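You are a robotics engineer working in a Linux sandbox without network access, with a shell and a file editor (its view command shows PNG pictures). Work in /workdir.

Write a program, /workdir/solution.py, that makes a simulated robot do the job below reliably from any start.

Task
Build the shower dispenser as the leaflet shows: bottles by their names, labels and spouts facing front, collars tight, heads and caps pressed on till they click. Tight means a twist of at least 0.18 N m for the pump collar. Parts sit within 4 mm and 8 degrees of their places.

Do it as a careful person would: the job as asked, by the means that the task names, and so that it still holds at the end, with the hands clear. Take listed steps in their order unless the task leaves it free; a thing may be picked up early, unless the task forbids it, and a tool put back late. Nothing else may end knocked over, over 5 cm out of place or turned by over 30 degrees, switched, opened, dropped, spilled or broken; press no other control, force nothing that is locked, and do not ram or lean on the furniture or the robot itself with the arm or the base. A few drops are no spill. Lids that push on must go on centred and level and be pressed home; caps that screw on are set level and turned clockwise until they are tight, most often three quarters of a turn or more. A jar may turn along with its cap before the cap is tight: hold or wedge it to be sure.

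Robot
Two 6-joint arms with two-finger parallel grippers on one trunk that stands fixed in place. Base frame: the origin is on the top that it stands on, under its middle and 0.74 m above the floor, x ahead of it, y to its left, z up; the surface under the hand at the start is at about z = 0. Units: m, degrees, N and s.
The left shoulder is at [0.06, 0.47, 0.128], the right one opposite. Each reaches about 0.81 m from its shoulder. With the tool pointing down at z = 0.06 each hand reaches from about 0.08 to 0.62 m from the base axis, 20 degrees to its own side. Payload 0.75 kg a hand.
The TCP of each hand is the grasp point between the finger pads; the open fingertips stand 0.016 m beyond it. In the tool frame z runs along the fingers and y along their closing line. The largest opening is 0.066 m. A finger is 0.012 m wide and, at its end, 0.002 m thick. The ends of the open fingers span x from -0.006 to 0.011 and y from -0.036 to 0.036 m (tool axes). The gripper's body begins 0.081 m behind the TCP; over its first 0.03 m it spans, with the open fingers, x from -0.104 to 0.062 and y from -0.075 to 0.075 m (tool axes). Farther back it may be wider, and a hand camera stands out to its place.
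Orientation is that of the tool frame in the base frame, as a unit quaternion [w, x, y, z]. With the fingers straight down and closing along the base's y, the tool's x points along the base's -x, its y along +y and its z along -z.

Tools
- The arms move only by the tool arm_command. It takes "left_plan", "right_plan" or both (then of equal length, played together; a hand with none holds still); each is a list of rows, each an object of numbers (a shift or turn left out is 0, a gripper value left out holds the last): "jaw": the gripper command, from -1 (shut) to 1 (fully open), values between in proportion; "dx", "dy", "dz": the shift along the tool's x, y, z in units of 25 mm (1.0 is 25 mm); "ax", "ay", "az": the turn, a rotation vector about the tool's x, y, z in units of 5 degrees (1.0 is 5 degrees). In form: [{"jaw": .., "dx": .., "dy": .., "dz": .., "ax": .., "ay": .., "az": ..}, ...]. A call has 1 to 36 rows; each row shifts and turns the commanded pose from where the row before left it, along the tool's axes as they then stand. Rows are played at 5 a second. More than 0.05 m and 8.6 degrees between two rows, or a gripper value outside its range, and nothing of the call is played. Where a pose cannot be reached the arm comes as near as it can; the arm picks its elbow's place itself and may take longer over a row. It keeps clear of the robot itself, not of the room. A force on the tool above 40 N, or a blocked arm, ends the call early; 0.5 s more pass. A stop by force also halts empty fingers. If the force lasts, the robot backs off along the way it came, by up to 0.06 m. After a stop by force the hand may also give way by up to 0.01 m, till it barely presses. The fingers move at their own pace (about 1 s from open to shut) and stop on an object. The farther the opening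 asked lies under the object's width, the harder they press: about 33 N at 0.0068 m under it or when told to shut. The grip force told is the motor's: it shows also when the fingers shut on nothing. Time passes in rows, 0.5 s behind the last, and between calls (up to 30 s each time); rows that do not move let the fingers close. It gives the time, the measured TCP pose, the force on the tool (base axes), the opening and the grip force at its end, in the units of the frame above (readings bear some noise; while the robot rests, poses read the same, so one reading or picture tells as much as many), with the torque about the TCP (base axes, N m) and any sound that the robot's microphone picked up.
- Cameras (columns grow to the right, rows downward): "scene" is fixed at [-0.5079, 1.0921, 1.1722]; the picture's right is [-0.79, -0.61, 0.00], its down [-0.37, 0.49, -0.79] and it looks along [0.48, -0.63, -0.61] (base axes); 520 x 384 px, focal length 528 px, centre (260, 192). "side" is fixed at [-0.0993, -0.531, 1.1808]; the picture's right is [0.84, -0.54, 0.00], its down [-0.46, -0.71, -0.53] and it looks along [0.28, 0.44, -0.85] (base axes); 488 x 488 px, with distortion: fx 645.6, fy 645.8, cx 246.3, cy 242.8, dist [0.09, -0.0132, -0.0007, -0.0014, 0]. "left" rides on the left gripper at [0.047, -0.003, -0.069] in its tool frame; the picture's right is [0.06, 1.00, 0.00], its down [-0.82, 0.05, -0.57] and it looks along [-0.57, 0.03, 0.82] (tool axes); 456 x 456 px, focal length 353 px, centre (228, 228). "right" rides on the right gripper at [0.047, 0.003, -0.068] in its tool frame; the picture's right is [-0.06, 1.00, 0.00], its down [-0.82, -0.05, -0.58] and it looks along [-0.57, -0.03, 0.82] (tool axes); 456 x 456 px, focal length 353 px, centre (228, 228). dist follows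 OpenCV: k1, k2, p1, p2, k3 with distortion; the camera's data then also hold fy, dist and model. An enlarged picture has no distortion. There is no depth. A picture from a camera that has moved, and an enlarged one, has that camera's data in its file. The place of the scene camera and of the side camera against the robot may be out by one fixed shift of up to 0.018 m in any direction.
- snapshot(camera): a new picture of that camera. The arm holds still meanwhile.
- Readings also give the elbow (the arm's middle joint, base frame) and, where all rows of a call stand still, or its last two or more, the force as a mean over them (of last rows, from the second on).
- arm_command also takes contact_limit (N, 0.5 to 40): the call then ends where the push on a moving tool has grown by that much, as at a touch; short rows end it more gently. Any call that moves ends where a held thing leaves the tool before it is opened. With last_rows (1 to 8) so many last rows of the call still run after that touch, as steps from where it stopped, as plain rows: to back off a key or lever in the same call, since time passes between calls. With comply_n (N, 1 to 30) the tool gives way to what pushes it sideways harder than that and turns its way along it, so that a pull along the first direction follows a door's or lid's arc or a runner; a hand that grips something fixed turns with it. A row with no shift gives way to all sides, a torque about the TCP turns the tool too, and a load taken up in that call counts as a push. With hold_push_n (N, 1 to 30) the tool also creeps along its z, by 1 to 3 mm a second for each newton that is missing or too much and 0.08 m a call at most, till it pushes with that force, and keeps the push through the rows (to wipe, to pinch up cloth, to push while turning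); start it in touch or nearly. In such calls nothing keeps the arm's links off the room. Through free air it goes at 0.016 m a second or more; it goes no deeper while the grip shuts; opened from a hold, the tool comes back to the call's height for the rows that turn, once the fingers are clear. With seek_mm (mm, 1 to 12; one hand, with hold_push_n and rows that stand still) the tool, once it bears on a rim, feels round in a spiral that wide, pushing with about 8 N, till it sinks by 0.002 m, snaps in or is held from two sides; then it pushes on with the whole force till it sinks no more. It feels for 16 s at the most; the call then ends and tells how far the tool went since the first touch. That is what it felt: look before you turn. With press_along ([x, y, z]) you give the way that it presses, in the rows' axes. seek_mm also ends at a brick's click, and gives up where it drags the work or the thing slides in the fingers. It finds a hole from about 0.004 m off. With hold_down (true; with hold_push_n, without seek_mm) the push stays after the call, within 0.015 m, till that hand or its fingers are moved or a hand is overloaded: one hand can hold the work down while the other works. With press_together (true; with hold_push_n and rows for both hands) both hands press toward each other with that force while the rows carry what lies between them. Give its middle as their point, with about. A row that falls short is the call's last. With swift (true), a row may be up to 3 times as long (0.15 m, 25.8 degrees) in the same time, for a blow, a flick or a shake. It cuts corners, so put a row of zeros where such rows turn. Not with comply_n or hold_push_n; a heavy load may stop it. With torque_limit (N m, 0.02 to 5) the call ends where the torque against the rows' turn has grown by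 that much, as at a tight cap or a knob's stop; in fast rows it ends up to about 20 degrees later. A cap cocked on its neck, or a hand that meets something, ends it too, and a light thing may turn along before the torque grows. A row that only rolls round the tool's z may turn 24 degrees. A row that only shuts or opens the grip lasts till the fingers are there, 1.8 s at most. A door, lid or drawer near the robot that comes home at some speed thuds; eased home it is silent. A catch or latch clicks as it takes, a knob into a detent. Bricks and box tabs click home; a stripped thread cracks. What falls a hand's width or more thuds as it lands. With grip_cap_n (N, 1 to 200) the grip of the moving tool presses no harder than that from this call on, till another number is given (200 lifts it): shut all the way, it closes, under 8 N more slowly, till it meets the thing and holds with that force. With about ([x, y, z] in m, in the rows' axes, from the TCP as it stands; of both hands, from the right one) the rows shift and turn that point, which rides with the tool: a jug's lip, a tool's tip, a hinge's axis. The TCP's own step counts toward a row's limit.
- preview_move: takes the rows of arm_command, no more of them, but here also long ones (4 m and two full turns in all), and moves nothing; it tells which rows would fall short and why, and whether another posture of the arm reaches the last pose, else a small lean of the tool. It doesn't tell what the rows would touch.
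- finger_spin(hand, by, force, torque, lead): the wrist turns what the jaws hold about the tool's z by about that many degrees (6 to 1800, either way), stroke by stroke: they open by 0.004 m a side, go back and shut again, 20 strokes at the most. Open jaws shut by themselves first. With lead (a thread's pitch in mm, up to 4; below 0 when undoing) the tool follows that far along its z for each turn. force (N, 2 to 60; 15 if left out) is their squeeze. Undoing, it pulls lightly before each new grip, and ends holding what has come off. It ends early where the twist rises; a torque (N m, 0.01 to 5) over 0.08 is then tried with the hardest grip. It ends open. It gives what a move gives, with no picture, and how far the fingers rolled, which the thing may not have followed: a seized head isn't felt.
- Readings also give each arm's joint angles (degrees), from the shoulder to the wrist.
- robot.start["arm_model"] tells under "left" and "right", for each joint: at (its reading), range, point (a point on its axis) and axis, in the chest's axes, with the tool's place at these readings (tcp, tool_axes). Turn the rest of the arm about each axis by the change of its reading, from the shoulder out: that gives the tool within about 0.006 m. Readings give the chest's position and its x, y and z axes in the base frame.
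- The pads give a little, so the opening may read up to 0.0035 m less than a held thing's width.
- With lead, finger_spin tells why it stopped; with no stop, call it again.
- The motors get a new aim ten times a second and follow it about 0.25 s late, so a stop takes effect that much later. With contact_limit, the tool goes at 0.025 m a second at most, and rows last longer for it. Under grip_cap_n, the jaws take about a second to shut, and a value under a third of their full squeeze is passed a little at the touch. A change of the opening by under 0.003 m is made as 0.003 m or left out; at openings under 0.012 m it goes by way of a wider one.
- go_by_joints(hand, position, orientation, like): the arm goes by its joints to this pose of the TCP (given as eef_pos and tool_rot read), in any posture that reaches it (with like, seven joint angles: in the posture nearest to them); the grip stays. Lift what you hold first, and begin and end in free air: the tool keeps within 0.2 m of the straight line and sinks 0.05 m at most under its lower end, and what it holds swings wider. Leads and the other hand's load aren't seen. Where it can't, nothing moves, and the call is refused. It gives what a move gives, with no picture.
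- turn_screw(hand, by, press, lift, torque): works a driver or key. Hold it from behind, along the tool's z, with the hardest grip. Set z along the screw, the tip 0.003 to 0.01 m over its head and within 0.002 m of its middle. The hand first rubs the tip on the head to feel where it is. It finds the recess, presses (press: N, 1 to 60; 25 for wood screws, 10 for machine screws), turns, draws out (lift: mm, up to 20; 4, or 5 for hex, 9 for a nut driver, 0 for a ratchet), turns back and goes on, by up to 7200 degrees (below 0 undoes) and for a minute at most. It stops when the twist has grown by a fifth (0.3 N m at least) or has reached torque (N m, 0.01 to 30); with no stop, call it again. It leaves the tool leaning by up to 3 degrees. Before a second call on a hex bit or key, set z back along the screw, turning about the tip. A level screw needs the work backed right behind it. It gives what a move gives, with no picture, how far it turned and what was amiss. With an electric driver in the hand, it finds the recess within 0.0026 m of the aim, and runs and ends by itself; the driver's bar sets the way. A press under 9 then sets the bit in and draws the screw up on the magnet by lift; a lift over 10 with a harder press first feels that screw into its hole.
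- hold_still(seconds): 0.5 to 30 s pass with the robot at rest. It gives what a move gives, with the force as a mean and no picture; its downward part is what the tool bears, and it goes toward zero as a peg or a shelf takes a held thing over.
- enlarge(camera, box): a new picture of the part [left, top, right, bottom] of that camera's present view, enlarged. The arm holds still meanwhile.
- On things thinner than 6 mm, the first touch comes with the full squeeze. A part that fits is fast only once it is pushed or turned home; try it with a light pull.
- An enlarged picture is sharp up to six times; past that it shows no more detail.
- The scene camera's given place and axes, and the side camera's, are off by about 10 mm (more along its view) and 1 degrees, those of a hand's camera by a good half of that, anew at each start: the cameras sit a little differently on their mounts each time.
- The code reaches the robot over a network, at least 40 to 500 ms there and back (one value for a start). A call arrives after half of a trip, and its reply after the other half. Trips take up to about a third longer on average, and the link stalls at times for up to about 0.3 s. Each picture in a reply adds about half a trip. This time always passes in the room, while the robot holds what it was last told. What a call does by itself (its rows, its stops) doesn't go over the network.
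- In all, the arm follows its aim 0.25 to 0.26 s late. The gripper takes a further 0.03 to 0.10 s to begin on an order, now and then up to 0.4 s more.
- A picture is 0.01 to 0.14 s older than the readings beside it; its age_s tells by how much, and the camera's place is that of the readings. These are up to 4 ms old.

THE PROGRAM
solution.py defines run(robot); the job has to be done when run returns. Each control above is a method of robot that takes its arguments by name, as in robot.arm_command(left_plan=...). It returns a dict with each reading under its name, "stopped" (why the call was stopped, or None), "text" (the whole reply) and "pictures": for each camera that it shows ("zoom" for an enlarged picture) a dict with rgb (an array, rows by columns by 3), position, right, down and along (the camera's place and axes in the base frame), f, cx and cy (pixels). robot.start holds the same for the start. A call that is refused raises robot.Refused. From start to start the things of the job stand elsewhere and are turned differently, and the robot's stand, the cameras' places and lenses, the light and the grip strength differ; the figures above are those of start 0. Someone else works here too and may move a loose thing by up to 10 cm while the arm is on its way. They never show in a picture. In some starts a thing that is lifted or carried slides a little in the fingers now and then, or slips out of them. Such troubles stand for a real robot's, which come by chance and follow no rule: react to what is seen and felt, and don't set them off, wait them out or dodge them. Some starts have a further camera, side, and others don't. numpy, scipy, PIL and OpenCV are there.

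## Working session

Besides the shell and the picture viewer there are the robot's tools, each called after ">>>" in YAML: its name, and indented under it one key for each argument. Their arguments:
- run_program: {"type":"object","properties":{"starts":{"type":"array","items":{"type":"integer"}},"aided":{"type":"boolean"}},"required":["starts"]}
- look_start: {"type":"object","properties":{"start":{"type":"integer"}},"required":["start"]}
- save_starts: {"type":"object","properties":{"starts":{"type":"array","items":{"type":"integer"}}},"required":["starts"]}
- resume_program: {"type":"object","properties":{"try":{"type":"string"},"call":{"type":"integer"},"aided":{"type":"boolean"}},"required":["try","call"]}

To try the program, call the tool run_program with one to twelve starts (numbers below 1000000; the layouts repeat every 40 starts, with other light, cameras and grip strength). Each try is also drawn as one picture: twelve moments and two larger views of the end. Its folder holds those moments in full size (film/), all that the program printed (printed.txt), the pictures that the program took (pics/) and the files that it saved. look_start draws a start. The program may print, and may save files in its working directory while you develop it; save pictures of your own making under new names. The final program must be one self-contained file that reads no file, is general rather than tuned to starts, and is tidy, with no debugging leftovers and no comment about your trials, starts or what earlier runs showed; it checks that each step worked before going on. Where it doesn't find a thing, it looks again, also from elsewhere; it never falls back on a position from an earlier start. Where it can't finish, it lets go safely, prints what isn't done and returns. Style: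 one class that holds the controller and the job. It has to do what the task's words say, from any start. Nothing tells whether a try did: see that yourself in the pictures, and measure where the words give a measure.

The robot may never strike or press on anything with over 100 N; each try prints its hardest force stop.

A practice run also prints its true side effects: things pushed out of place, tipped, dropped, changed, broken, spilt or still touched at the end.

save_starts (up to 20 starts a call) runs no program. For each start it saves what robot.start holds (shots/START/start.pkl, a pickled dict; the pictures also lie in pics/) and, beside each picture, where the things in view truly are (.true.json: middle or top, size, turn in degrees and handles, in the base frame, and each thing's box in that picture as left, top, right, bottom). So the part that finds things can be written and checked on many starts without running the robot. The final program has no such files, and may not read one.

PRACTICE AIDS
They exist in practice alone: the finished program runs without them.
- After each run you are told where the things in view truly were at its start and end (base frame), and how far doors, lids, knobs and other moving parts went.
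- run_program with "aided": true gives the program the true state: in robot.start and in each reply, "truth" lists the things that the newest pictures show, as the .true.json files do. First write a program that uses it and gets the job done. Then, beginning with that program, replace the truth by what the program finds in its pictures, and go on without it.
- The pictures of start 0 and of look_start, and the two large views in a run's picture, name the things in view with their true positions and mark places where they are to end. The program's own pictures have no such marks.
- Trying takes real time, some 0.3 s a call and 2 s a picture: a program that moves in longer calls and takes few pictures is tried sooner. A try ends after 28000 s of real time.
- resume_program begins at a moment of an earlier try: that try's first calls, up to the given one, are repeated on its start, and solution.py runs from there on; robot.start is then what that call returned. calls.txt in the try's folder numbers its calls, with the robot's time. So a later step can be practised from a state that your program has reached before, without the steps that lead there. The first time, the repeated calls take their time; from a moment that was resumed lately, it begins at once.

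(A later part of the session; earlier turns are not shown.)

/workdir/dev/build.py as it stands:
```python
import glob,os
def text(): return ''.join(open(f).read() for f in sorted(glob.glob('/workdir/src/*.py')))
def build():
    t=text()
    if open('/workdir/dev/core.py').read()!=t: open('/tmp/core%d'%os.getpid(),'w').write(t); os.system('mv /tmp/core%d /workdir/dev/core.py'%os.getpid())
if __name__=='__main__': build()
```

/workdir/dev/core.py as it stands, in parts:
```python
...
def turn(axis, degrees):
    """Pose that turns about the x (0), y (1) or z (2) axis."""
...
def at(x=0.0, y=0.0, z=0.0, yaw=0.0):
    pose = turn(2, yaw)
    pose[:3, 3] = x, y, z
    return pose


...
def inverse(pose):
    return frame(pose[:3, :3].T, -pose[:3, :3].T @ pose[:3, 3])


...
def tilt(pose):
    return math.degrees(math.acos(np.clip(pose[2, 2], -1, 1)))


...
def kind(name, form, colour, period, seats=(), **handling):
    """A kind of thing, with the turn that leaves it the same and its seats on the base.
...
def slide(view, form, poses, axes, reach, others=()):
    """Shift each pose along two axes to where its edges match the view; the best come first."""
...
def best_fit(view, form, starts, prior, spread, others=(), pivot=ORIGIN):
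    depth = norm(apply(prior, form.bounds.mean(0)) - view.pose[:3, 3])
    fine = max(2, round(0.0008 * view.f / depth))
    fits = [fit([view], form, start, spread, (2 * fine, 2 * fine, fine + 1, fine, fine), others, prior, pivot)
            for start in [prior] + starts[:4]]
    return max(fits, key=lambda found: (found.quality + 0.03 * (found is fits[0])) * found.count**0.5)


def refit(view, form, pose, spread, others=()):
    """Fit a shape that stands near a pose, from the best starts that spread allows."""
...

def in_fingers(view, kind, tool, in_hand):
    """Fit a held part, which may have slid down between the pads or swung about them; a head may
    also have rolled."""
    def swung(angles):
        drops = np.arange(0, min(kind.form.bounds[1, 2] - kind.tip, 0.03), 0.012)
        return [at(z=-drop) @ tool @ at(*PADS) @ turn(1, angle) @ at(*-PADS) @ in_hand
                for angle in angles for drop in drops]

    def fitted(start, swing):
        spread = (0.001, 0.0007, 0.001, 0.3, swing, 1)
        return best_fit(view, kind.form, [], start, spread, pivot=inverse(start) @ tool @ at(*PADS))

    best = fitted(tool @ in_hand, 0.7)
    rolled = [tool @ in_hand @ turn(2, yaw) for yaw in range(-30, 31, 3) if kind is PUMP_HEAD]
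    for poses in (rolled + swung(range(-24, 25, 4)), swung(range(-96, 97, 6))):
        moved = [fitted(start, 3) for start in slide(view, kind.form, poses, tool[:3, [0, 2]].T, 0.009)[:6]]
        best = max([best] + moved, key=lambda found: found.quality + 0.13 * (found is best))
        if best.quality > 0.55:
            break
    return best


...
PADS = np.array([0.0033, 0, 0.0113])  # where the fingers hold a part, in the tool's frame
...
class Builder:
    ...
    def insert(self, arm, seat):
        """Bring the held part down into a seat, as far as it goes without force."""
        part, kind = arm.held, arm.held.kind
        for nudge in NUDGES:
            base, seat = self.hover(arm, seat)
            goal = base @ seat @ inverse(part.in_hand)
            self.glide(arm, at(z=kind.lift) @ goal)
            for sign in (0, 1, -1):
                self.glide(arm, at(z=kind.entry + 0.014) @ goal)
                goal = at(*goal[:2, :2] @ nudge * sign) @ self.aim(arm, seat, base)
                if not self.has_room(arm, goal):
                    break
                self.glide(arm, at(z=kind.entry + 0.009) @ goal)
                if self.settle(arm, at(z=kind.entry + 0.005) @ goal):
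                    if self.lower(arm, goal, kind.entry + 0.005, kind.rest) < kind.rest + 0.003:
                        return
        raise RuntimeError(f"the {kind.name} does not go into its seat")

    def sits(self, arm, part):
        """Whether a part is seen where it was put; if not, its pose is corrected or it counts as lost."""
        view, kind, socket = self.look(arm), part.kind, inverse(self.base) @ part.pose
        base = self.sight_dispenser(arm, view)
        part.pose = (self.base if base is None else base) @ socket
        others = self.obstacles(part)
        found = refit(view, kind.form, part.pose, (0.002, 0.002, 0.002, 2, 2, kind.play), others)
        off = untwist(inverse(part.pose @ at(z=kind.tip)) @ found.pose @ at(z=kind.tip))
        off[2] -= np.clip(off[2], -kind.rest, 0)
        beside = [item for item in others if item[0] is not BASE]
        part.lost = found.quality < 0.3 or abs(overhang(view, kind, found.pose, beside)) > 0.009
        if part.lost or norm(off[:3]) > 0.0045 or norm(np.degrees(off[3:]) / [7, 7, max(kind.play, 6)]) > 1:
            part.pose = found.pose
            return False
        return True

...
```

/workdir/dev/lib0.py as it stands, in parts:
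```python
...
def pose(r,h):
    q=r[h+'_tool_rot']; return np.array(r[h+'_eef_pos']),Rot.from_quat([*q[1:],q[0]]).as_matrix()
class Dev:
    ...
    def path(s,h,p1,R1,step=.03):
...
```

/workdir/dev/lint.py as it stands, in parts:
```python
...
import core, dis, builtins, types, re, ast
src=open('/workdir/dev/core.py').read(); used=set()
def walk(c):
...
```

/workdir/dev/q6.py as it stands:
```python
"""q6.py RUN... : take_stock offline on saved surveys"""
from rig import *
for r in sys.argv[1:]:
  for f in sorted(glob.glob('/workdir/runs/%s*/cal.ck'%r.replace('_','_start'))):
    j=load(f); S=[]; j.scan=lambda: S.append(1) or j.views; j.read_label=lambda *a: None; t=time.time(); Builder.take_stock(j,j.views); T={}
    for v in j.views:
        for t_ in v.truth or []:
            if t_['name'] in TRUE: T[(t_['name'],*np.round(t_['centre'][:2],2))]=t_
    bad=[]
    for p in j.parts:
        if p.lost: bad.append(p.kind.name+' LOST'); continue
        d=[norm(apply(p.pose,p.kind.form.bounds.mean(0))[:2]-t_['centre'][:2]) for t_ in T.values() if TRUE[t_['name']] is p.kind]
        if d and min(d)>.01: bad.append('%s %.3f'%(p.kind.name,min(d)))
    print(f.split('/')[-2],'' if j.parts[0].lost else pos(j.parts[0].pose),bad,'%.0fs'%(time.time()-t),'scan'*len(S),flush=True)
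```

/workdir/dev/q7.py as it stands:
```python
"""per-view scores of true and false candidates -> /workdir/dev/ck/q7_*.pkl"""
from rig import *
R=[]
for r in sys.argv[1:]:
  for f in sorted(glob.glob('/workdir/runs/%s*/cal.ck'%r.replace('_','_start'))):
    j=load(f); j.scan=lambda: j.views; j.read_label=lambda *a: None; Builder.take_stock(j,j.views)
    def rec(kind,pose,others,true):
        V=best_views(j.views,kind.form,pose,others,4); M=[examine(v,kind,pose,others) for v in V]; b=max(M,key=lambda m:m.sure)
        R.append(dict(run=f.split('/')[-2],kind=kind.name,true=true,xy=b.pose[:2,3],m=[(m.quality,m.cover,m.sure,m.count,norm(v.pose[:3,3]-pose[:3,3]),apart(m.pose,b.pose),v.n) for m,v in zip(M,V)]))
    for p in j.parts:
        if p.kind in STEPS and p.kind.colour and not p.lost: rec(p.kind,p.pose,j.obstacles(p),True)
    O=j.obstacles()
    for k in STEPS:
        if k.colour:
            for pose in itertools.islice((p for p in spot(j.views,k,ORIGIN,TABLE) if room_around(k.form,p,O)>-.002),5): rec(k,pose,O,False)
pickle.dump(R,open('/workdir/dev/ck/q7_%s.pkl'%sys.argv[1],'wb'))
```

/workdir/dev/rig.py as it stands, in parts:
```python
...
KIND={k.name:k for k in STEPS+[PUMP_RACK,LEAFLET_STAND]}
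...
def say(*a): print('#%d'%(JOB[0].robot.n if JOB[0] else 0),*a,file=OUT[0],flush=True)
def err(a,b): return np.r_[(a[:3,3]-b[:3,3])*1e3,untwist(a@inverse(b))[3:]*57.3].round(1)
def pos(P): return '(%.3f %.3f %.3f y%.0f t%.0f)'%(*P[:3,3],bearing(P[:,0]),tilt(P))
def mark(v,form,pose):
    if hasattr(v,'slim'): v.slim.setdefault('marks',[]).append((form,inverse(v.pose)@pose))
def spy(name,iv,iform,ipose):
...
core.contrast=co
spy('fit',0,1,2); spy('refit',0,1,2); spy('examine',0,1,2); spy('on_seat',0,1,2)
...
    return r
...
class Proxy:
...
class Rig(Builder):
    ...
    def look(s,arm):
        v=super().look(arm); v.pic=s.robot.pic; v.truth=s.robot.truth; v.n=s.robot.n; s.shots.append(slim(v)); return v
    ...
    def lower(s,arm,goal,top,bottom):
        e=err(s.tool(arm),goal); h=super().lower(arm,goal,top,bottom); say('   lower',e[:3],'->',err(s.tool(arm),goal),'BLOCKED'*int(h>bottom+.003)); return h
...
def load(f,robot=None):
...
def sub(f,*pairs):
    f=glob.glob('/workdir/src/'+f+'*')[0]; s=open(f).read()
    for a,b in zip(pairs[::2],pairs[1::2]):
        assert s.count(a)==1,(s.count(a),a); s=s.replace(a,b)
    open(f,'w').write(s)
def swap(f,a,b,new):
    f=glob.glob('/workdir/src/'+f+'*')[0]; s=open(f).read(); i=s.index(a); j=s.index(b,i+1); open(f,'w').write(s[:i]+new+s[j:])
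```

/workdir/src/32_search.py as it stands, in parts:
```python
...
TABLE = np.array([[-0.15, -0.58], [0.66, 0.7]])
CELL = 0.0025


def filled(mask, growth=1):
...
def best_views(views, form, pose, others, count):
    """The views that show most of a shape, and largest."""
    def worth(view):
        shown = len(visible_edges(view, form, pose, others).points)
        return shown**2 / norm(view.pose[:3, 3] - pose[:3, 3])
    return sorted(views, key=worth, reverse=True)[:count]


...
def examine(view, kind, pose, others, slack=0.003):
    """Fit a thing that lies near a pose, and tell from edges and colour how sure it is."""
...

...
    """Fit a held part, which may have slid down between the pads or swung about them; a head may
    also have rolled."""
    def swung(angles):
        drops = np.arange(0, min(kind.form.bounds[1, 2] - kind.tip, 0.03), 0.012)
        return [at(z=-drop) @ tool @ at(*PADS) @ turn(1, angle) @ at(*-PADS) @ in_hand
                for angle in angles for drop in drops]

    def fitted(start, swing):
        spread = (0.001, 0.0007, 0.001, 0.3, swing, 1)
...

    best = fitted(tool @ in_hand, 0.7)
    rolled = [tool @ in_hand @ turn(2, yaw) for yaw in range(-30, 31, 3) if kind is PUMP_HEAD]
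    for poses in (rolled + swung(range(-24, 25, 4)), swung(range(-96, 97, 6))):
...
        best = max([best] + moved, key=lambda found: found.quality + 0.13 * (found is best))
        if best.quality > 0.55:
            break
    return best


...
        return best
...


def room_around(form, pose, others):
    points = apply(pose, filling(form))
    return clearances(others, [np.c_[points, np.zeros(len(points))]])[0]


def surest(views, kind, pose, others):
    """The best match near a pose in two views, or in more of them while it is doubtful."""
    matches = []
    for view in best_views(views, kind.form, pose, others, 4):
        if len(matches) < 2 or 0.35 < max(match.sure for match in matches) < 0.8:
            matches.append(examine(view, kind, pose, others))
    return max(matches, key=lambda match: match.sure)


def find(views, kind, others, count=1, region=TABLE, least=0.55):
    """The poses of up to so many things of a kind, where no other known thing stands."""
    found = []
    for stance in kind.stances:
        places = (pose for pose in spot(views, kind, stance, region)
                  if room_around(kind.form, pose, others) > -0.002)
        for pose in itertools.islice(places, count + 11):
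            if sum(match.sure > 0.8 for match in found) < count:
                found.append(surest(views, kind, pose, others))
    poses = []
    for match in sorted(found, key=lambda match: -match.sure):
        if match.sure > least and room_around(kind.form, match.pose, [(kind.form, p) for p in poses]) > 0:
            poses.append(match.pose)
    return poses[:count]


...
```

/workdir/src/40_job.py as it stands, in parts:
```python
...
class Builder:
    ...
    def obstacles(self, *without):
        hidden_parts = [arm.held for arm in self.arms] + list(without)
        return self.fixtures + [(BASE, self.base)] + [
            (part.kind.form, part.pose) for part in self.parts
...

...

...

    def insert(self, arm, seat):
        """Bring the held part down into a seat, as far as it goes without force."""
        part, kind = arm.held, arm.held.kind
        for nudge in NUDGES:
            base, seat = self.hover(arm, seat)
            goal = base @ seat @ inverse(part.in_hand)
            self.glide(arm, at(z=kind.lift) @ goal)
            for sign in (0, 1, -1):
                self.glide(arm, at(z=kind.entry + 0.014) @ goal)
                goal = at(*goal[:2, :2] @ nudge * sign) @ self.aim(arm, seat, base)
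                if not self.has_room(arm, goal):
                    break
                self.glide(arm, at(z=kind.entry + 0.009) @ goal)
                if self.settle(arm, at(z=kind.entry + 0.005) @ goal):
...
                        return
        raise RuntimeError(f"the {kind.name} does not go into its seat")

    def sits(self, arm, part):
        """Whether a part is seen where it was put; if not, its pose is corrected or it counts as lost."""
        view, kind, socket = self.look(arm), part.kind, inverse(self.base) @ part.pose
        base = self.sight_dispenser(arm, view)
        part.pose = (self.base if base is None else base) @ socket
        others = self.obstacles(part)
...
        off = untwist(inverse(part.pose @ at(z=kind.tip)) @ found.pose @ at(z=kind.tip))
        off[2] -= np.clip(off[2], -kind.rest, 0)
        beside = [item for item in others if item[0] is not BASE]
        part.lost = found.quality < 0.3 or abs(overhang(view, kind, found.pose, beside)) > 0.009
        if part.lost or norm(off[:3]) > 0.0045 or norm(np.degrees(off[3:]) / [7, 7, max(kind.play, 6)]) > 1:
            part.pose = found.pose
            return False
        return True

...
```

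```bash
cd /workdir && cat > /tmp/e4.py <<'E'
import sys; sys.path.insert(0,'/workdir/dev')
from rig import *
sub('32','def in_fingers(view, kind, tool, in_hand):','def in_fingers(view, kind, tool, in_hand, others=()):',
'return best_fit(view, kind.form, [], start, spread, pivot=inverse(start) @ tool @ at(*PADS))','return best_fit(view, kind.form, [], start, spread, others, inverse(start) @ tool @ at(*PADS))',
'''        moved = [fitted(start, 3) for start in slide(view, kind.form, poses, tool[:3, [0, 2]].T, 0.009)[:6]]
''','''        starts = slide(view, kind.form, poses, tool[:3, [0, 2]].T, 0.009, others)
        moved = [fitted(start, 3) for start in starts[:6]]
''',
'''def room_around(''','''def on_seat(view, kind, pose, others):
    """Fit a part that has been let go on a seat; a small one may have stuck high up and askew."""
    best = refit(view, kind.form, pose, (0.002, 0.002, 0.002, 2, 2, kind.play), others)
    if best.quality > 0.6 or not kind.rest:
        return best
    poses = [at(z=rise) @ pose @ turn(2, toward) @ turn(1, lean) @ turn(2, -toward)
             for rise in np.arange(0, kind.entry, 0.005) for lean in (15, 30) for toward in range(0, 360, 30)]
    askew = [best_fit(view, kind.form, [], start, (0.003, 0.003, 0.003, 6, 6, kind.play), others)
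             for start in slide(view, kind.form, poses, np.eye(3)[:2], 0.012, others)[:10]]
    return max([best] + askew, key=lambda found: (found.quality + 0.25 * (found is best)) * found.count**0.5)


def room_around(''')
sub('40','''        found = refit(view, kind.form, part.pose, (0.002, 0.002, 0.002, 2, 2, kind.play), others)
''','''        found = on_seat(view, kind, part.pose, others)
''',
'''    def insert(self, arm, seat):''','''    def has_yielded(self, arm):
        """Whether the held part is seen to have been pushed up or round in the fingers."""
        part, tool, gripped = arm.held, self.tool(arm), at(z=arm.held.kind.tip)
        found = in_fingers(self.look(arm), part.kind, tool, part.in_hand, self.obstacles())
        moved = inverse(tool @ part.in_hand @ gripped) @ found.pose @ gripped
        return found.quality > 0.65 and (norm(moved[:3, 3]) > 0.005 or tilt(moved) > 10)

    def insert(self, arm, seat):''',
'''                    if self.lower(arm, goal, kind.entry + 0.005, kind.rest) < kind.rest + 0.003:
                        return
''','''                    height = self.lower(arm, goal, kind.entry + 0.005, kind.rest)
                    if height < kind.rest + 0.003 and not self.has_yielded(arm):
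                        return
''')
f='/workdir/dev/rig.py'; s=open(f).read()
s=s.replace("spy('examine',0,1,2)","""spy('examine',0,1,2); spy('on_seat',0,1,2)
_if=core.in_fingers
def inf(v,k,T,H,*a):
    r=_if(v,k,T,H,*a)
    if a and JOB[0]: mark(v,k.form,r.pose); e=err(r.pose@at(z=k.tip),T@H@at(z=k.tip)); say('   seated',k.name.split()[-1],e,'q%.2f n%d'%(r.quality,r.count),'YIELD'*int(norm(e[:3])>5 or norm(e[3:5])>10))
    return r
core.in_fingers=inf""")
open(f,'w').write(s)
E
python3 /tmp/e4.py; cd dev; python3 lint.py; sleep 200; ls ck/q7*
```

```text
unused globals []
unknown attrs [] unused methods []
unused locals spot {'score'}
unused locals tool {'self'}
lines 1946 long []
ls: cannot access 'ck/q7*': No such file or directory
```

```bash
cd /workdir/dev; for i in $(seq 55); do pgrep -f q7.py >/dev/null || break; sleep 10; done; cat /tmp/q7?.log; ls ck/q7*; ps aux --sort=-%cpu | head -3 | cut -c1-100; cat > q8.py <<'E'
from rig import *
R=sum([pickle.load(open(f,'rb')) for f in glob.glob('/workdir/dev/ck/q7_*.pkl')],[])
def show(r): print(r['run'][:3]+r['run'][9:],r['kind'],r['xy'].round(2),*['q%.2f c%.2f n%d d%.2f a%.0f|'%(m[0],m[1],m[3],m[4],m[5]*1e3) for m in r['m']])
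S=lambda r: sorted((m[2] for m in r['m']),reverse=True)
print('false'); [show(r) for r in sorted([r for r in R if not r['true']],key=lambda r:-S(r)[0])[:12]]
print('true'); [show(r) for r in sorted([r for r in R if r['true']],key=lambda r:S(r)[0])[:8]]
print('true2'); [show(r) for r in sorted([r for r in R if r['true']],key=lambda r:S(r)[1])[:6]]
E
python3 q8.py
```

```text
ck/q7_038.pkl
ck/q7_042.pkl
USER       PID %CPU %MEM    VSZ   RSS TTY      STAT START   TIME COMMAND
agent    12918 96.8  0.0      0     0 ?        Z    09:09  19:29 [python3.13] <defunct>
root        51  1.2  0.0      0     0 ?        S     2026  15:51 [kswapd0]
false
04250 lock bar [0.32 0.38] q1.00 c0.90 n58 d0.41 a2| q1.00 c0.79 n17 d0.38 a1| q0.96 c0.99 n45 d0.71 a0| q0.99 c0.95 n41 d0.42 a2|
03826 lock bar [0.2  0.28] q1.00 c0.98 n41 d0.41 a0| q1.00 c0.98 n36 d0.41 a2| q1.00 c0.76 n28 d0.44 a2| q1.00 c0.94 n46 d0.43 a1|
04252 lock bar [0.28 0.34] q0.98 c0.97 n58 d0.60 a0| q1.00 c0.92 n58 d0.41 a1| q1.00 c0.98 n58 d0.67 a0| q0.98 c0.96 n58 d0.74 a0|
04246 conditioner bottle [0.6  0.67] q0.28 c-0.07 n177 d0.58 a7| q0.35 c0.04 n159 d1.13 a1| q1.00 c0.92 n15 d1.09 a0| q0.00 c-0.04 n0 d0.50 a3|
04247 lock bar [-0.12  0.  ] q0.43 c-0.00 n177 d0.52 a102| q0.28 c0.39 n206 d0.54 a54| q0.57 c0.82 n57 d0.47 a0| q0.28 c0.48 n33 d0.58 a43|
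04247 lock bar [-0.12  0.01] q0.35 c0.01 n198 d0.54 a135| q0.28 c0.39 n206 d0.52 a49| q0.55 c0.82 n57 d0.46 a0| q0.00 c-0.12 n0 d0.59 a40|
04250 conditioner bottle [0.53 0.67] q0.23 c0.20 n153 d0.55 a13| q0.39 c-0.19 n157 d1.12 a3| q0.78 c0.74 n30 d1.04 a0| q0.70 c0.51 n30 d1.02 a7|
04247 lock cap [0.18 0.69] q0.33 c0.51 n55 d0.41 a5| q0.66 c0.72 n13 d0.96 a0| q0.00 c-0.01 n0 d0.97 a2| q0.00 c-0.25 n0 d0.46 a2|
03823 pump head [ 0.16 -0.41] q0.41 c0.52 n81 d0.70 a4| q0.61 c0.68 n73 d0.80 a0| q0.00 c-0.25 n0 d0.97 a5| q0.00 c-0.25 n0 d0.90 a5|
04249 pump collar [0.62 0.56] q0.57 c0.14 n48 d0.48 a5| q0.57 c0.19 n48 d0.58 a5| q0.55 c0.54 n48 d0.99 a3| q0.54 c0.72 n48 d0.99 a0|
03826 shower gel bottle [0.6  0.59] q0.37 c0.26 n170 d0.57 a2| q0.35 c0.20 n170 d0.49 a11| q0.33 c0.29 n156 d1.03 a8| q0.52 c0.72 n26 d1.02 a0|
04247 lock bar [-0.12  0.33] q0.44 c0.78 n98 d0.41 a0| q0.23 c0.17 n125 d0.72 a22| q0.26 c0.31 n198 d0.72 a189| q0.00 c-0.25 n0 d0.55 a79|
true
04248 pump collar [ 0.35 -0.11] q0.38 c0.91 n48 d0.34 a3| q0.46 c0.89 n48 d0.41 a3| q0.50 c0.87 n48 d0.42 a4| q0.48 c0.89 n48 d0.46 a0|
03831 pump collar [ 0.42 -0.15] q0.52 c0.88 n48 d0.42 a0| q0.43 c0.86 n48 d0.45 a2| q0.49 c0.84 n48 d0.45 a2| q0.52 c0.31 n48 d0.49 a3|
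03816 pump collar [ 0.3  -0.13] q0.50 c0.90 n48 d0.41 a0| q0.50 c0.86 n48 d0.41 a1| q0.63 c0.43 n48 d0.45 a8| q0.48 c0.84 n48 d0.47 a3|
04248 pump collar [ 0.37 -0.22] q0.50 c0.90 n48 d0.39 a0| q0.48 c0.89 n48 d0.40 a1| q0.44 c0.36 n48 d0.41 a8| q0.66 c0.26 n48 d0.46 a9|
03824 pump collar [ 0.31 -0.12] q0.48 c0.92 n48 d0.39 a1| q0.52 c0.89 n48 d0.40 a0| q0.44 c0.84 n48 d0.44 a4| q0.54 c0.86 n48 d0.47 a1|
04253 pump collar [ 0.43 -0.12] q0.46 c0.90 n48 d0.40 a2| q0.51 c0.28 n48 d0.43 a9| q0.50 c0.89 n48 d0.43 a2| q0.54 c0.87 n48 d0.43 a0|
03828 pump collar [ 0.33 -0.15] q0.53 c0.27 n48 d0.34 a9| q0.37 c0.97 n43 d0.32 a2| q0.51 c0.90 n48 d0.40 a1| q0.54 c0.88 n48 d0.40 a0|
04244 pump head [0.08 0.05] q0.83 c0.67 n71 d0.33 a0| q0.66 c0.81 n80 d0.42 a1| q0.74 c0.83 n72 d0.38 a0| q0.91 c0.81 n71 d0.39 a9|
true2
03816 pump collar [ 0.32 -0.06] q0.44 c0.90 n48 d0.36 a1| q0.52 c0.90 n48 d0.43 a0| q0.46 c0.87 n48 d0.44 a2| q0.51 c0.23 n45 d0.44 a10|
03831 pump collar [ 0.42 -0.15] q0.52 c0.88 n48 d0.42 a0| q0.43 c0.86 n48 d0.45 a2| q0.49 c0.84 n48 d0.45 a2| q0.52 c0.31 n48 d0.49 a3|
03824 pump collar [ 0.38 -0.  ] q0.42 c0.85 n48 d0.40 a2| q0.48 c0.87 n48 d0.41 a2| q0.50 c0.92 n48 d0.41 a0| q0.37 c0.96 n46 d0.35 a2|
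04251 pump collar [ 0.2  -0.33] q0.52 c0.93 n48 d0.39 a0| q0.44 c0.92 n48 d0.39 a0| q0.44 c0.92 n48 d0.42 a1| q0.48 c0.86 n48 d0.48 a2|
03816 pump collar [ 0.3  -0.13] q0.50 c0.90 n48 d0.41 a0| q0.50 c0.86 n48 d0.41 a1| q0.63 c0.43 n48 d0.45 a8| q0.48 c0.84 n48 d0.47 a3|
04248 pump collar [ 0.37 -0.22] q0.50 c0.90 n48 d0.39 a0| q0.48 c0.89 n48 d0.40 a1| q0.44 c0.36 n48 d0.41 a8| q0.66 c0.26 n48 d0.46 a9|
```

```bash
cd /workdir && cat > /tmp/e5.py <<'E'
import sys; sys.path.insert(0,'/workdir/dev')
from rig import *
swap('32','def surest(','def find(','''def surest(views, kind, pose, others):
    """The best match near a pose. It is only as sure as a second view that shows the place makes it."""
    matches = []
    for view in best_views(views, kind.form, pose, others, 4):
        if len(matches) < 2 or matches[0].sure > 0.35 and matches[1].sure < CERTAIN:
            matches.append(examine(view, kind, pose, others))
            matches.sort(key=lambda match: -match.sure)
    best, *rest = matches
    best.sure = next((match.sure for match in rest if match.count > 0.5 * best.count), 0.85 * best.sure)
    return best


''')
sub('32','CELL = 0.0025\n','CELL = 0.0025\nCERTAIN = 0.72\n','match.sure > 0.8 for','match.sure > CERTAIN for')
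f='/workdir/dev/q6.py'; s=open(f).read()
s=s.replace("for r in sys.argv","""_s=core.surest; B={}
def su(v,k,*a):
    r=_s(v,k,*a); B.setdefault(k.name,[]).append(r.sure); return r
core.surest=su
for r in sys.argv""").replace("'' if j.parts[0].lost else pos(j.parts[0].pose),","*['%.2f'%sorted(v)[-min(len(v),len(KIND[k].seats) or 1)] for k,v in B.items()],").replace("j=load(f);","B.clear(); j=load(f);")
open(f,'w').write(s)
E
python3 /tmp/e5.py; cd dev; python3 lint.py | tail -1; (OMP_NUM_THREADS=1 timeout 560 python3 q6.py 042 034 >/tmp/a.log & OMP_NUM_THREADS=1 timeout 560 python3 q6.py 038 037 > /tmp/b.log; wait); cat /tmp/a.log /tmp/b.log | sed 's/_start/_/; s/0\././g'
```

```text
lines 1950 long []
042_44 .92 .89 .97 .91 .99 .93 .83 .91 .81 .98 [] 21s 
042_45 .89 .91 .97 .93 .99 .91 .94 .83 .93 .99 [] 19s 
042_46 .95 .94 .90 .97 .99 .97 .99 .76 .86 .86 [] 19s 
042_47 .95 .89 .95 .93 .99 .86 .95 .73 .93 .92 [] 20s 
042_48 .90 .91 .93 .91 .89 .92 .87 .73 .94 .84 [] 20s 
042_49 .84 .93 .95 .97 .99 .80 .78 .81 .84 .92 [] 17s 
042_50 .94 .91 .94 .93 .96 .91 .89 .74 .91 .97 [] 19s 
042_51 .87 .78 .98 .97 .99 .93 .91 .77 .90 .89 [] 20s 
042_52 .92 .92 .85 .87 .97 .90 .96 .79 .96 .93 [] 19s 
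042_53 .88 .90 .93 .98 .94 .83 .96 .78 .90 .98 [] 19s 
042_54 .95 .92 .93 .86 .96 .90 .96 .89 .90 .99 [] 19s 
042_69 .91 .97 .85 .93 .99 .91 .92 .79 .81 .91 [] 19s 
034_0 .90 .92 .86 .90 .95 .91 .96 .80 .85 .81 [] 19s 
034_1 .92 .87 .96 .96 .98 .90 .93 .80 .94 .98 [] 19s 
034_10 .94 .94 .94 .94 .97 .92 .92 .76 .96 .95 [] 18s 
034_11 .88 .86 .95 .90 .95 .91 .87 .79 .77 .96 [] 18s 
034_2 .85 .87 .94 .87 .90 .80 .98 .77 .72 .81 [] 18s 
034_3 .83 .90 .91 .86 .99 .92 .90 .91 .89 .88 [] 19s 
034_4 .93 .89 .96 .95 .99 .92 .93 .89 .78 .98 [] 19s 
034_5 .91 .88 .97 .93 .98 .94 .96 .85 .93 .98 [] 19s 
034_6 .95 .94 .93 .97 .99 .87 .92 .77 .87 .77 [] 19s 
034_7 .79 .89 .96 .99 .99 .96 .94 .81 .89 .98 [] 16s 
034_8 .96 .91 .96 .89 .99 .93 .88 .87 .77 .99 [] 20s 
034_9 .91 .94 .94 .95 .99 .79 .75 .76 .92 .98 [] 20s 
038_16 .74 .92 .95 .96 .99 .94 .95 .76 .88 .89 [] 20s 
038_23 .95 .91 .98 .97 .99 .90 .95 .81 .95 .99 [] 20s 
038_24 .94 .90 .95 .87 .74 .94 .89 .71 .89 .85 [] 26s 
038_25 .82 .91 .94 .98 .99 .98 .92 .78 .90 .99 [] 20s 
038_26 .86 .87 .95 .91 .97 .86 .95 .90 .94 .98 [] 19s 
038_27 .91 .91 .93 .97 .99 .93 .92 .73 .88 .99 [] 17s 
038_28 .83 .90 .93 .90 .99 .79 .97 .79 .80 .99 [] 20s 
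038_29 .80 .97 .87 .93 .99 .90 .95 .85 .90 .92 [] 19s 
038_30 .75 .93 .84 .92 .90 .97 .96 .86 .80 .98 [] 19s 
038_31 .93 .86 .95 .81 .82 .83 .90 .74 .89 .94 [] 19s 
038_32 .88 .89 .93 .86 .91 .90 .90 .83 .87 .98 [] 19s 
038_33 .89 .89 .96 .97 .94 .98 .84 .80 .88 .89 [] 19s 
037_11 .87 .87 .95 .94 .97 .90 .87 .82 .80 .97 [] 19s 
037_12 .93 .94 .92 .96 .99 .90 .94 .79 .85 .99 [] 19s 
037_13 .90 .93 .92 .94 .96 .81 .96 .81 .95 .96 [] 19s 
037_14 .93 .93 .98 .96 .91 .76 .94 .88 .92 .98 [] 18s 
037_15 .90 .90 .79 .87 .88 .91 .93 .74 .95 .84 [] 18s 
037_16 .76 .92 .96 .94 .99 .94 .94 .79 .88 .84 [] 19s 
037_17 .88 .89 .96 .89 .79 .83 .96 .75 .94 .97 [] 19s 
037_18 .94 .91 .97 .94 .97 .91 .97 .73 .85 .97 [] 20s 
037_19 .88 .89 .91 .89 .95 .91 .94 .74 .85 .97 [] 16s 
037_20 .86 .85 .96 .87 .99 .92 .91 .89 .87 .97 [] 18s 
037_21 .88 .83 .81 .90 .99 .88 .98 .77 .90 .89 [] 21s 
037_22 .95 .87 .88 .84 .99 .85 .99 .74 .94 .90 [] 20s 
```

```bash
cd /workdir && cp -r src src_043 && cat solution.py
```

```text
import sys; sys.path.insert(0,'/workdir/dev')
from rig import run
```

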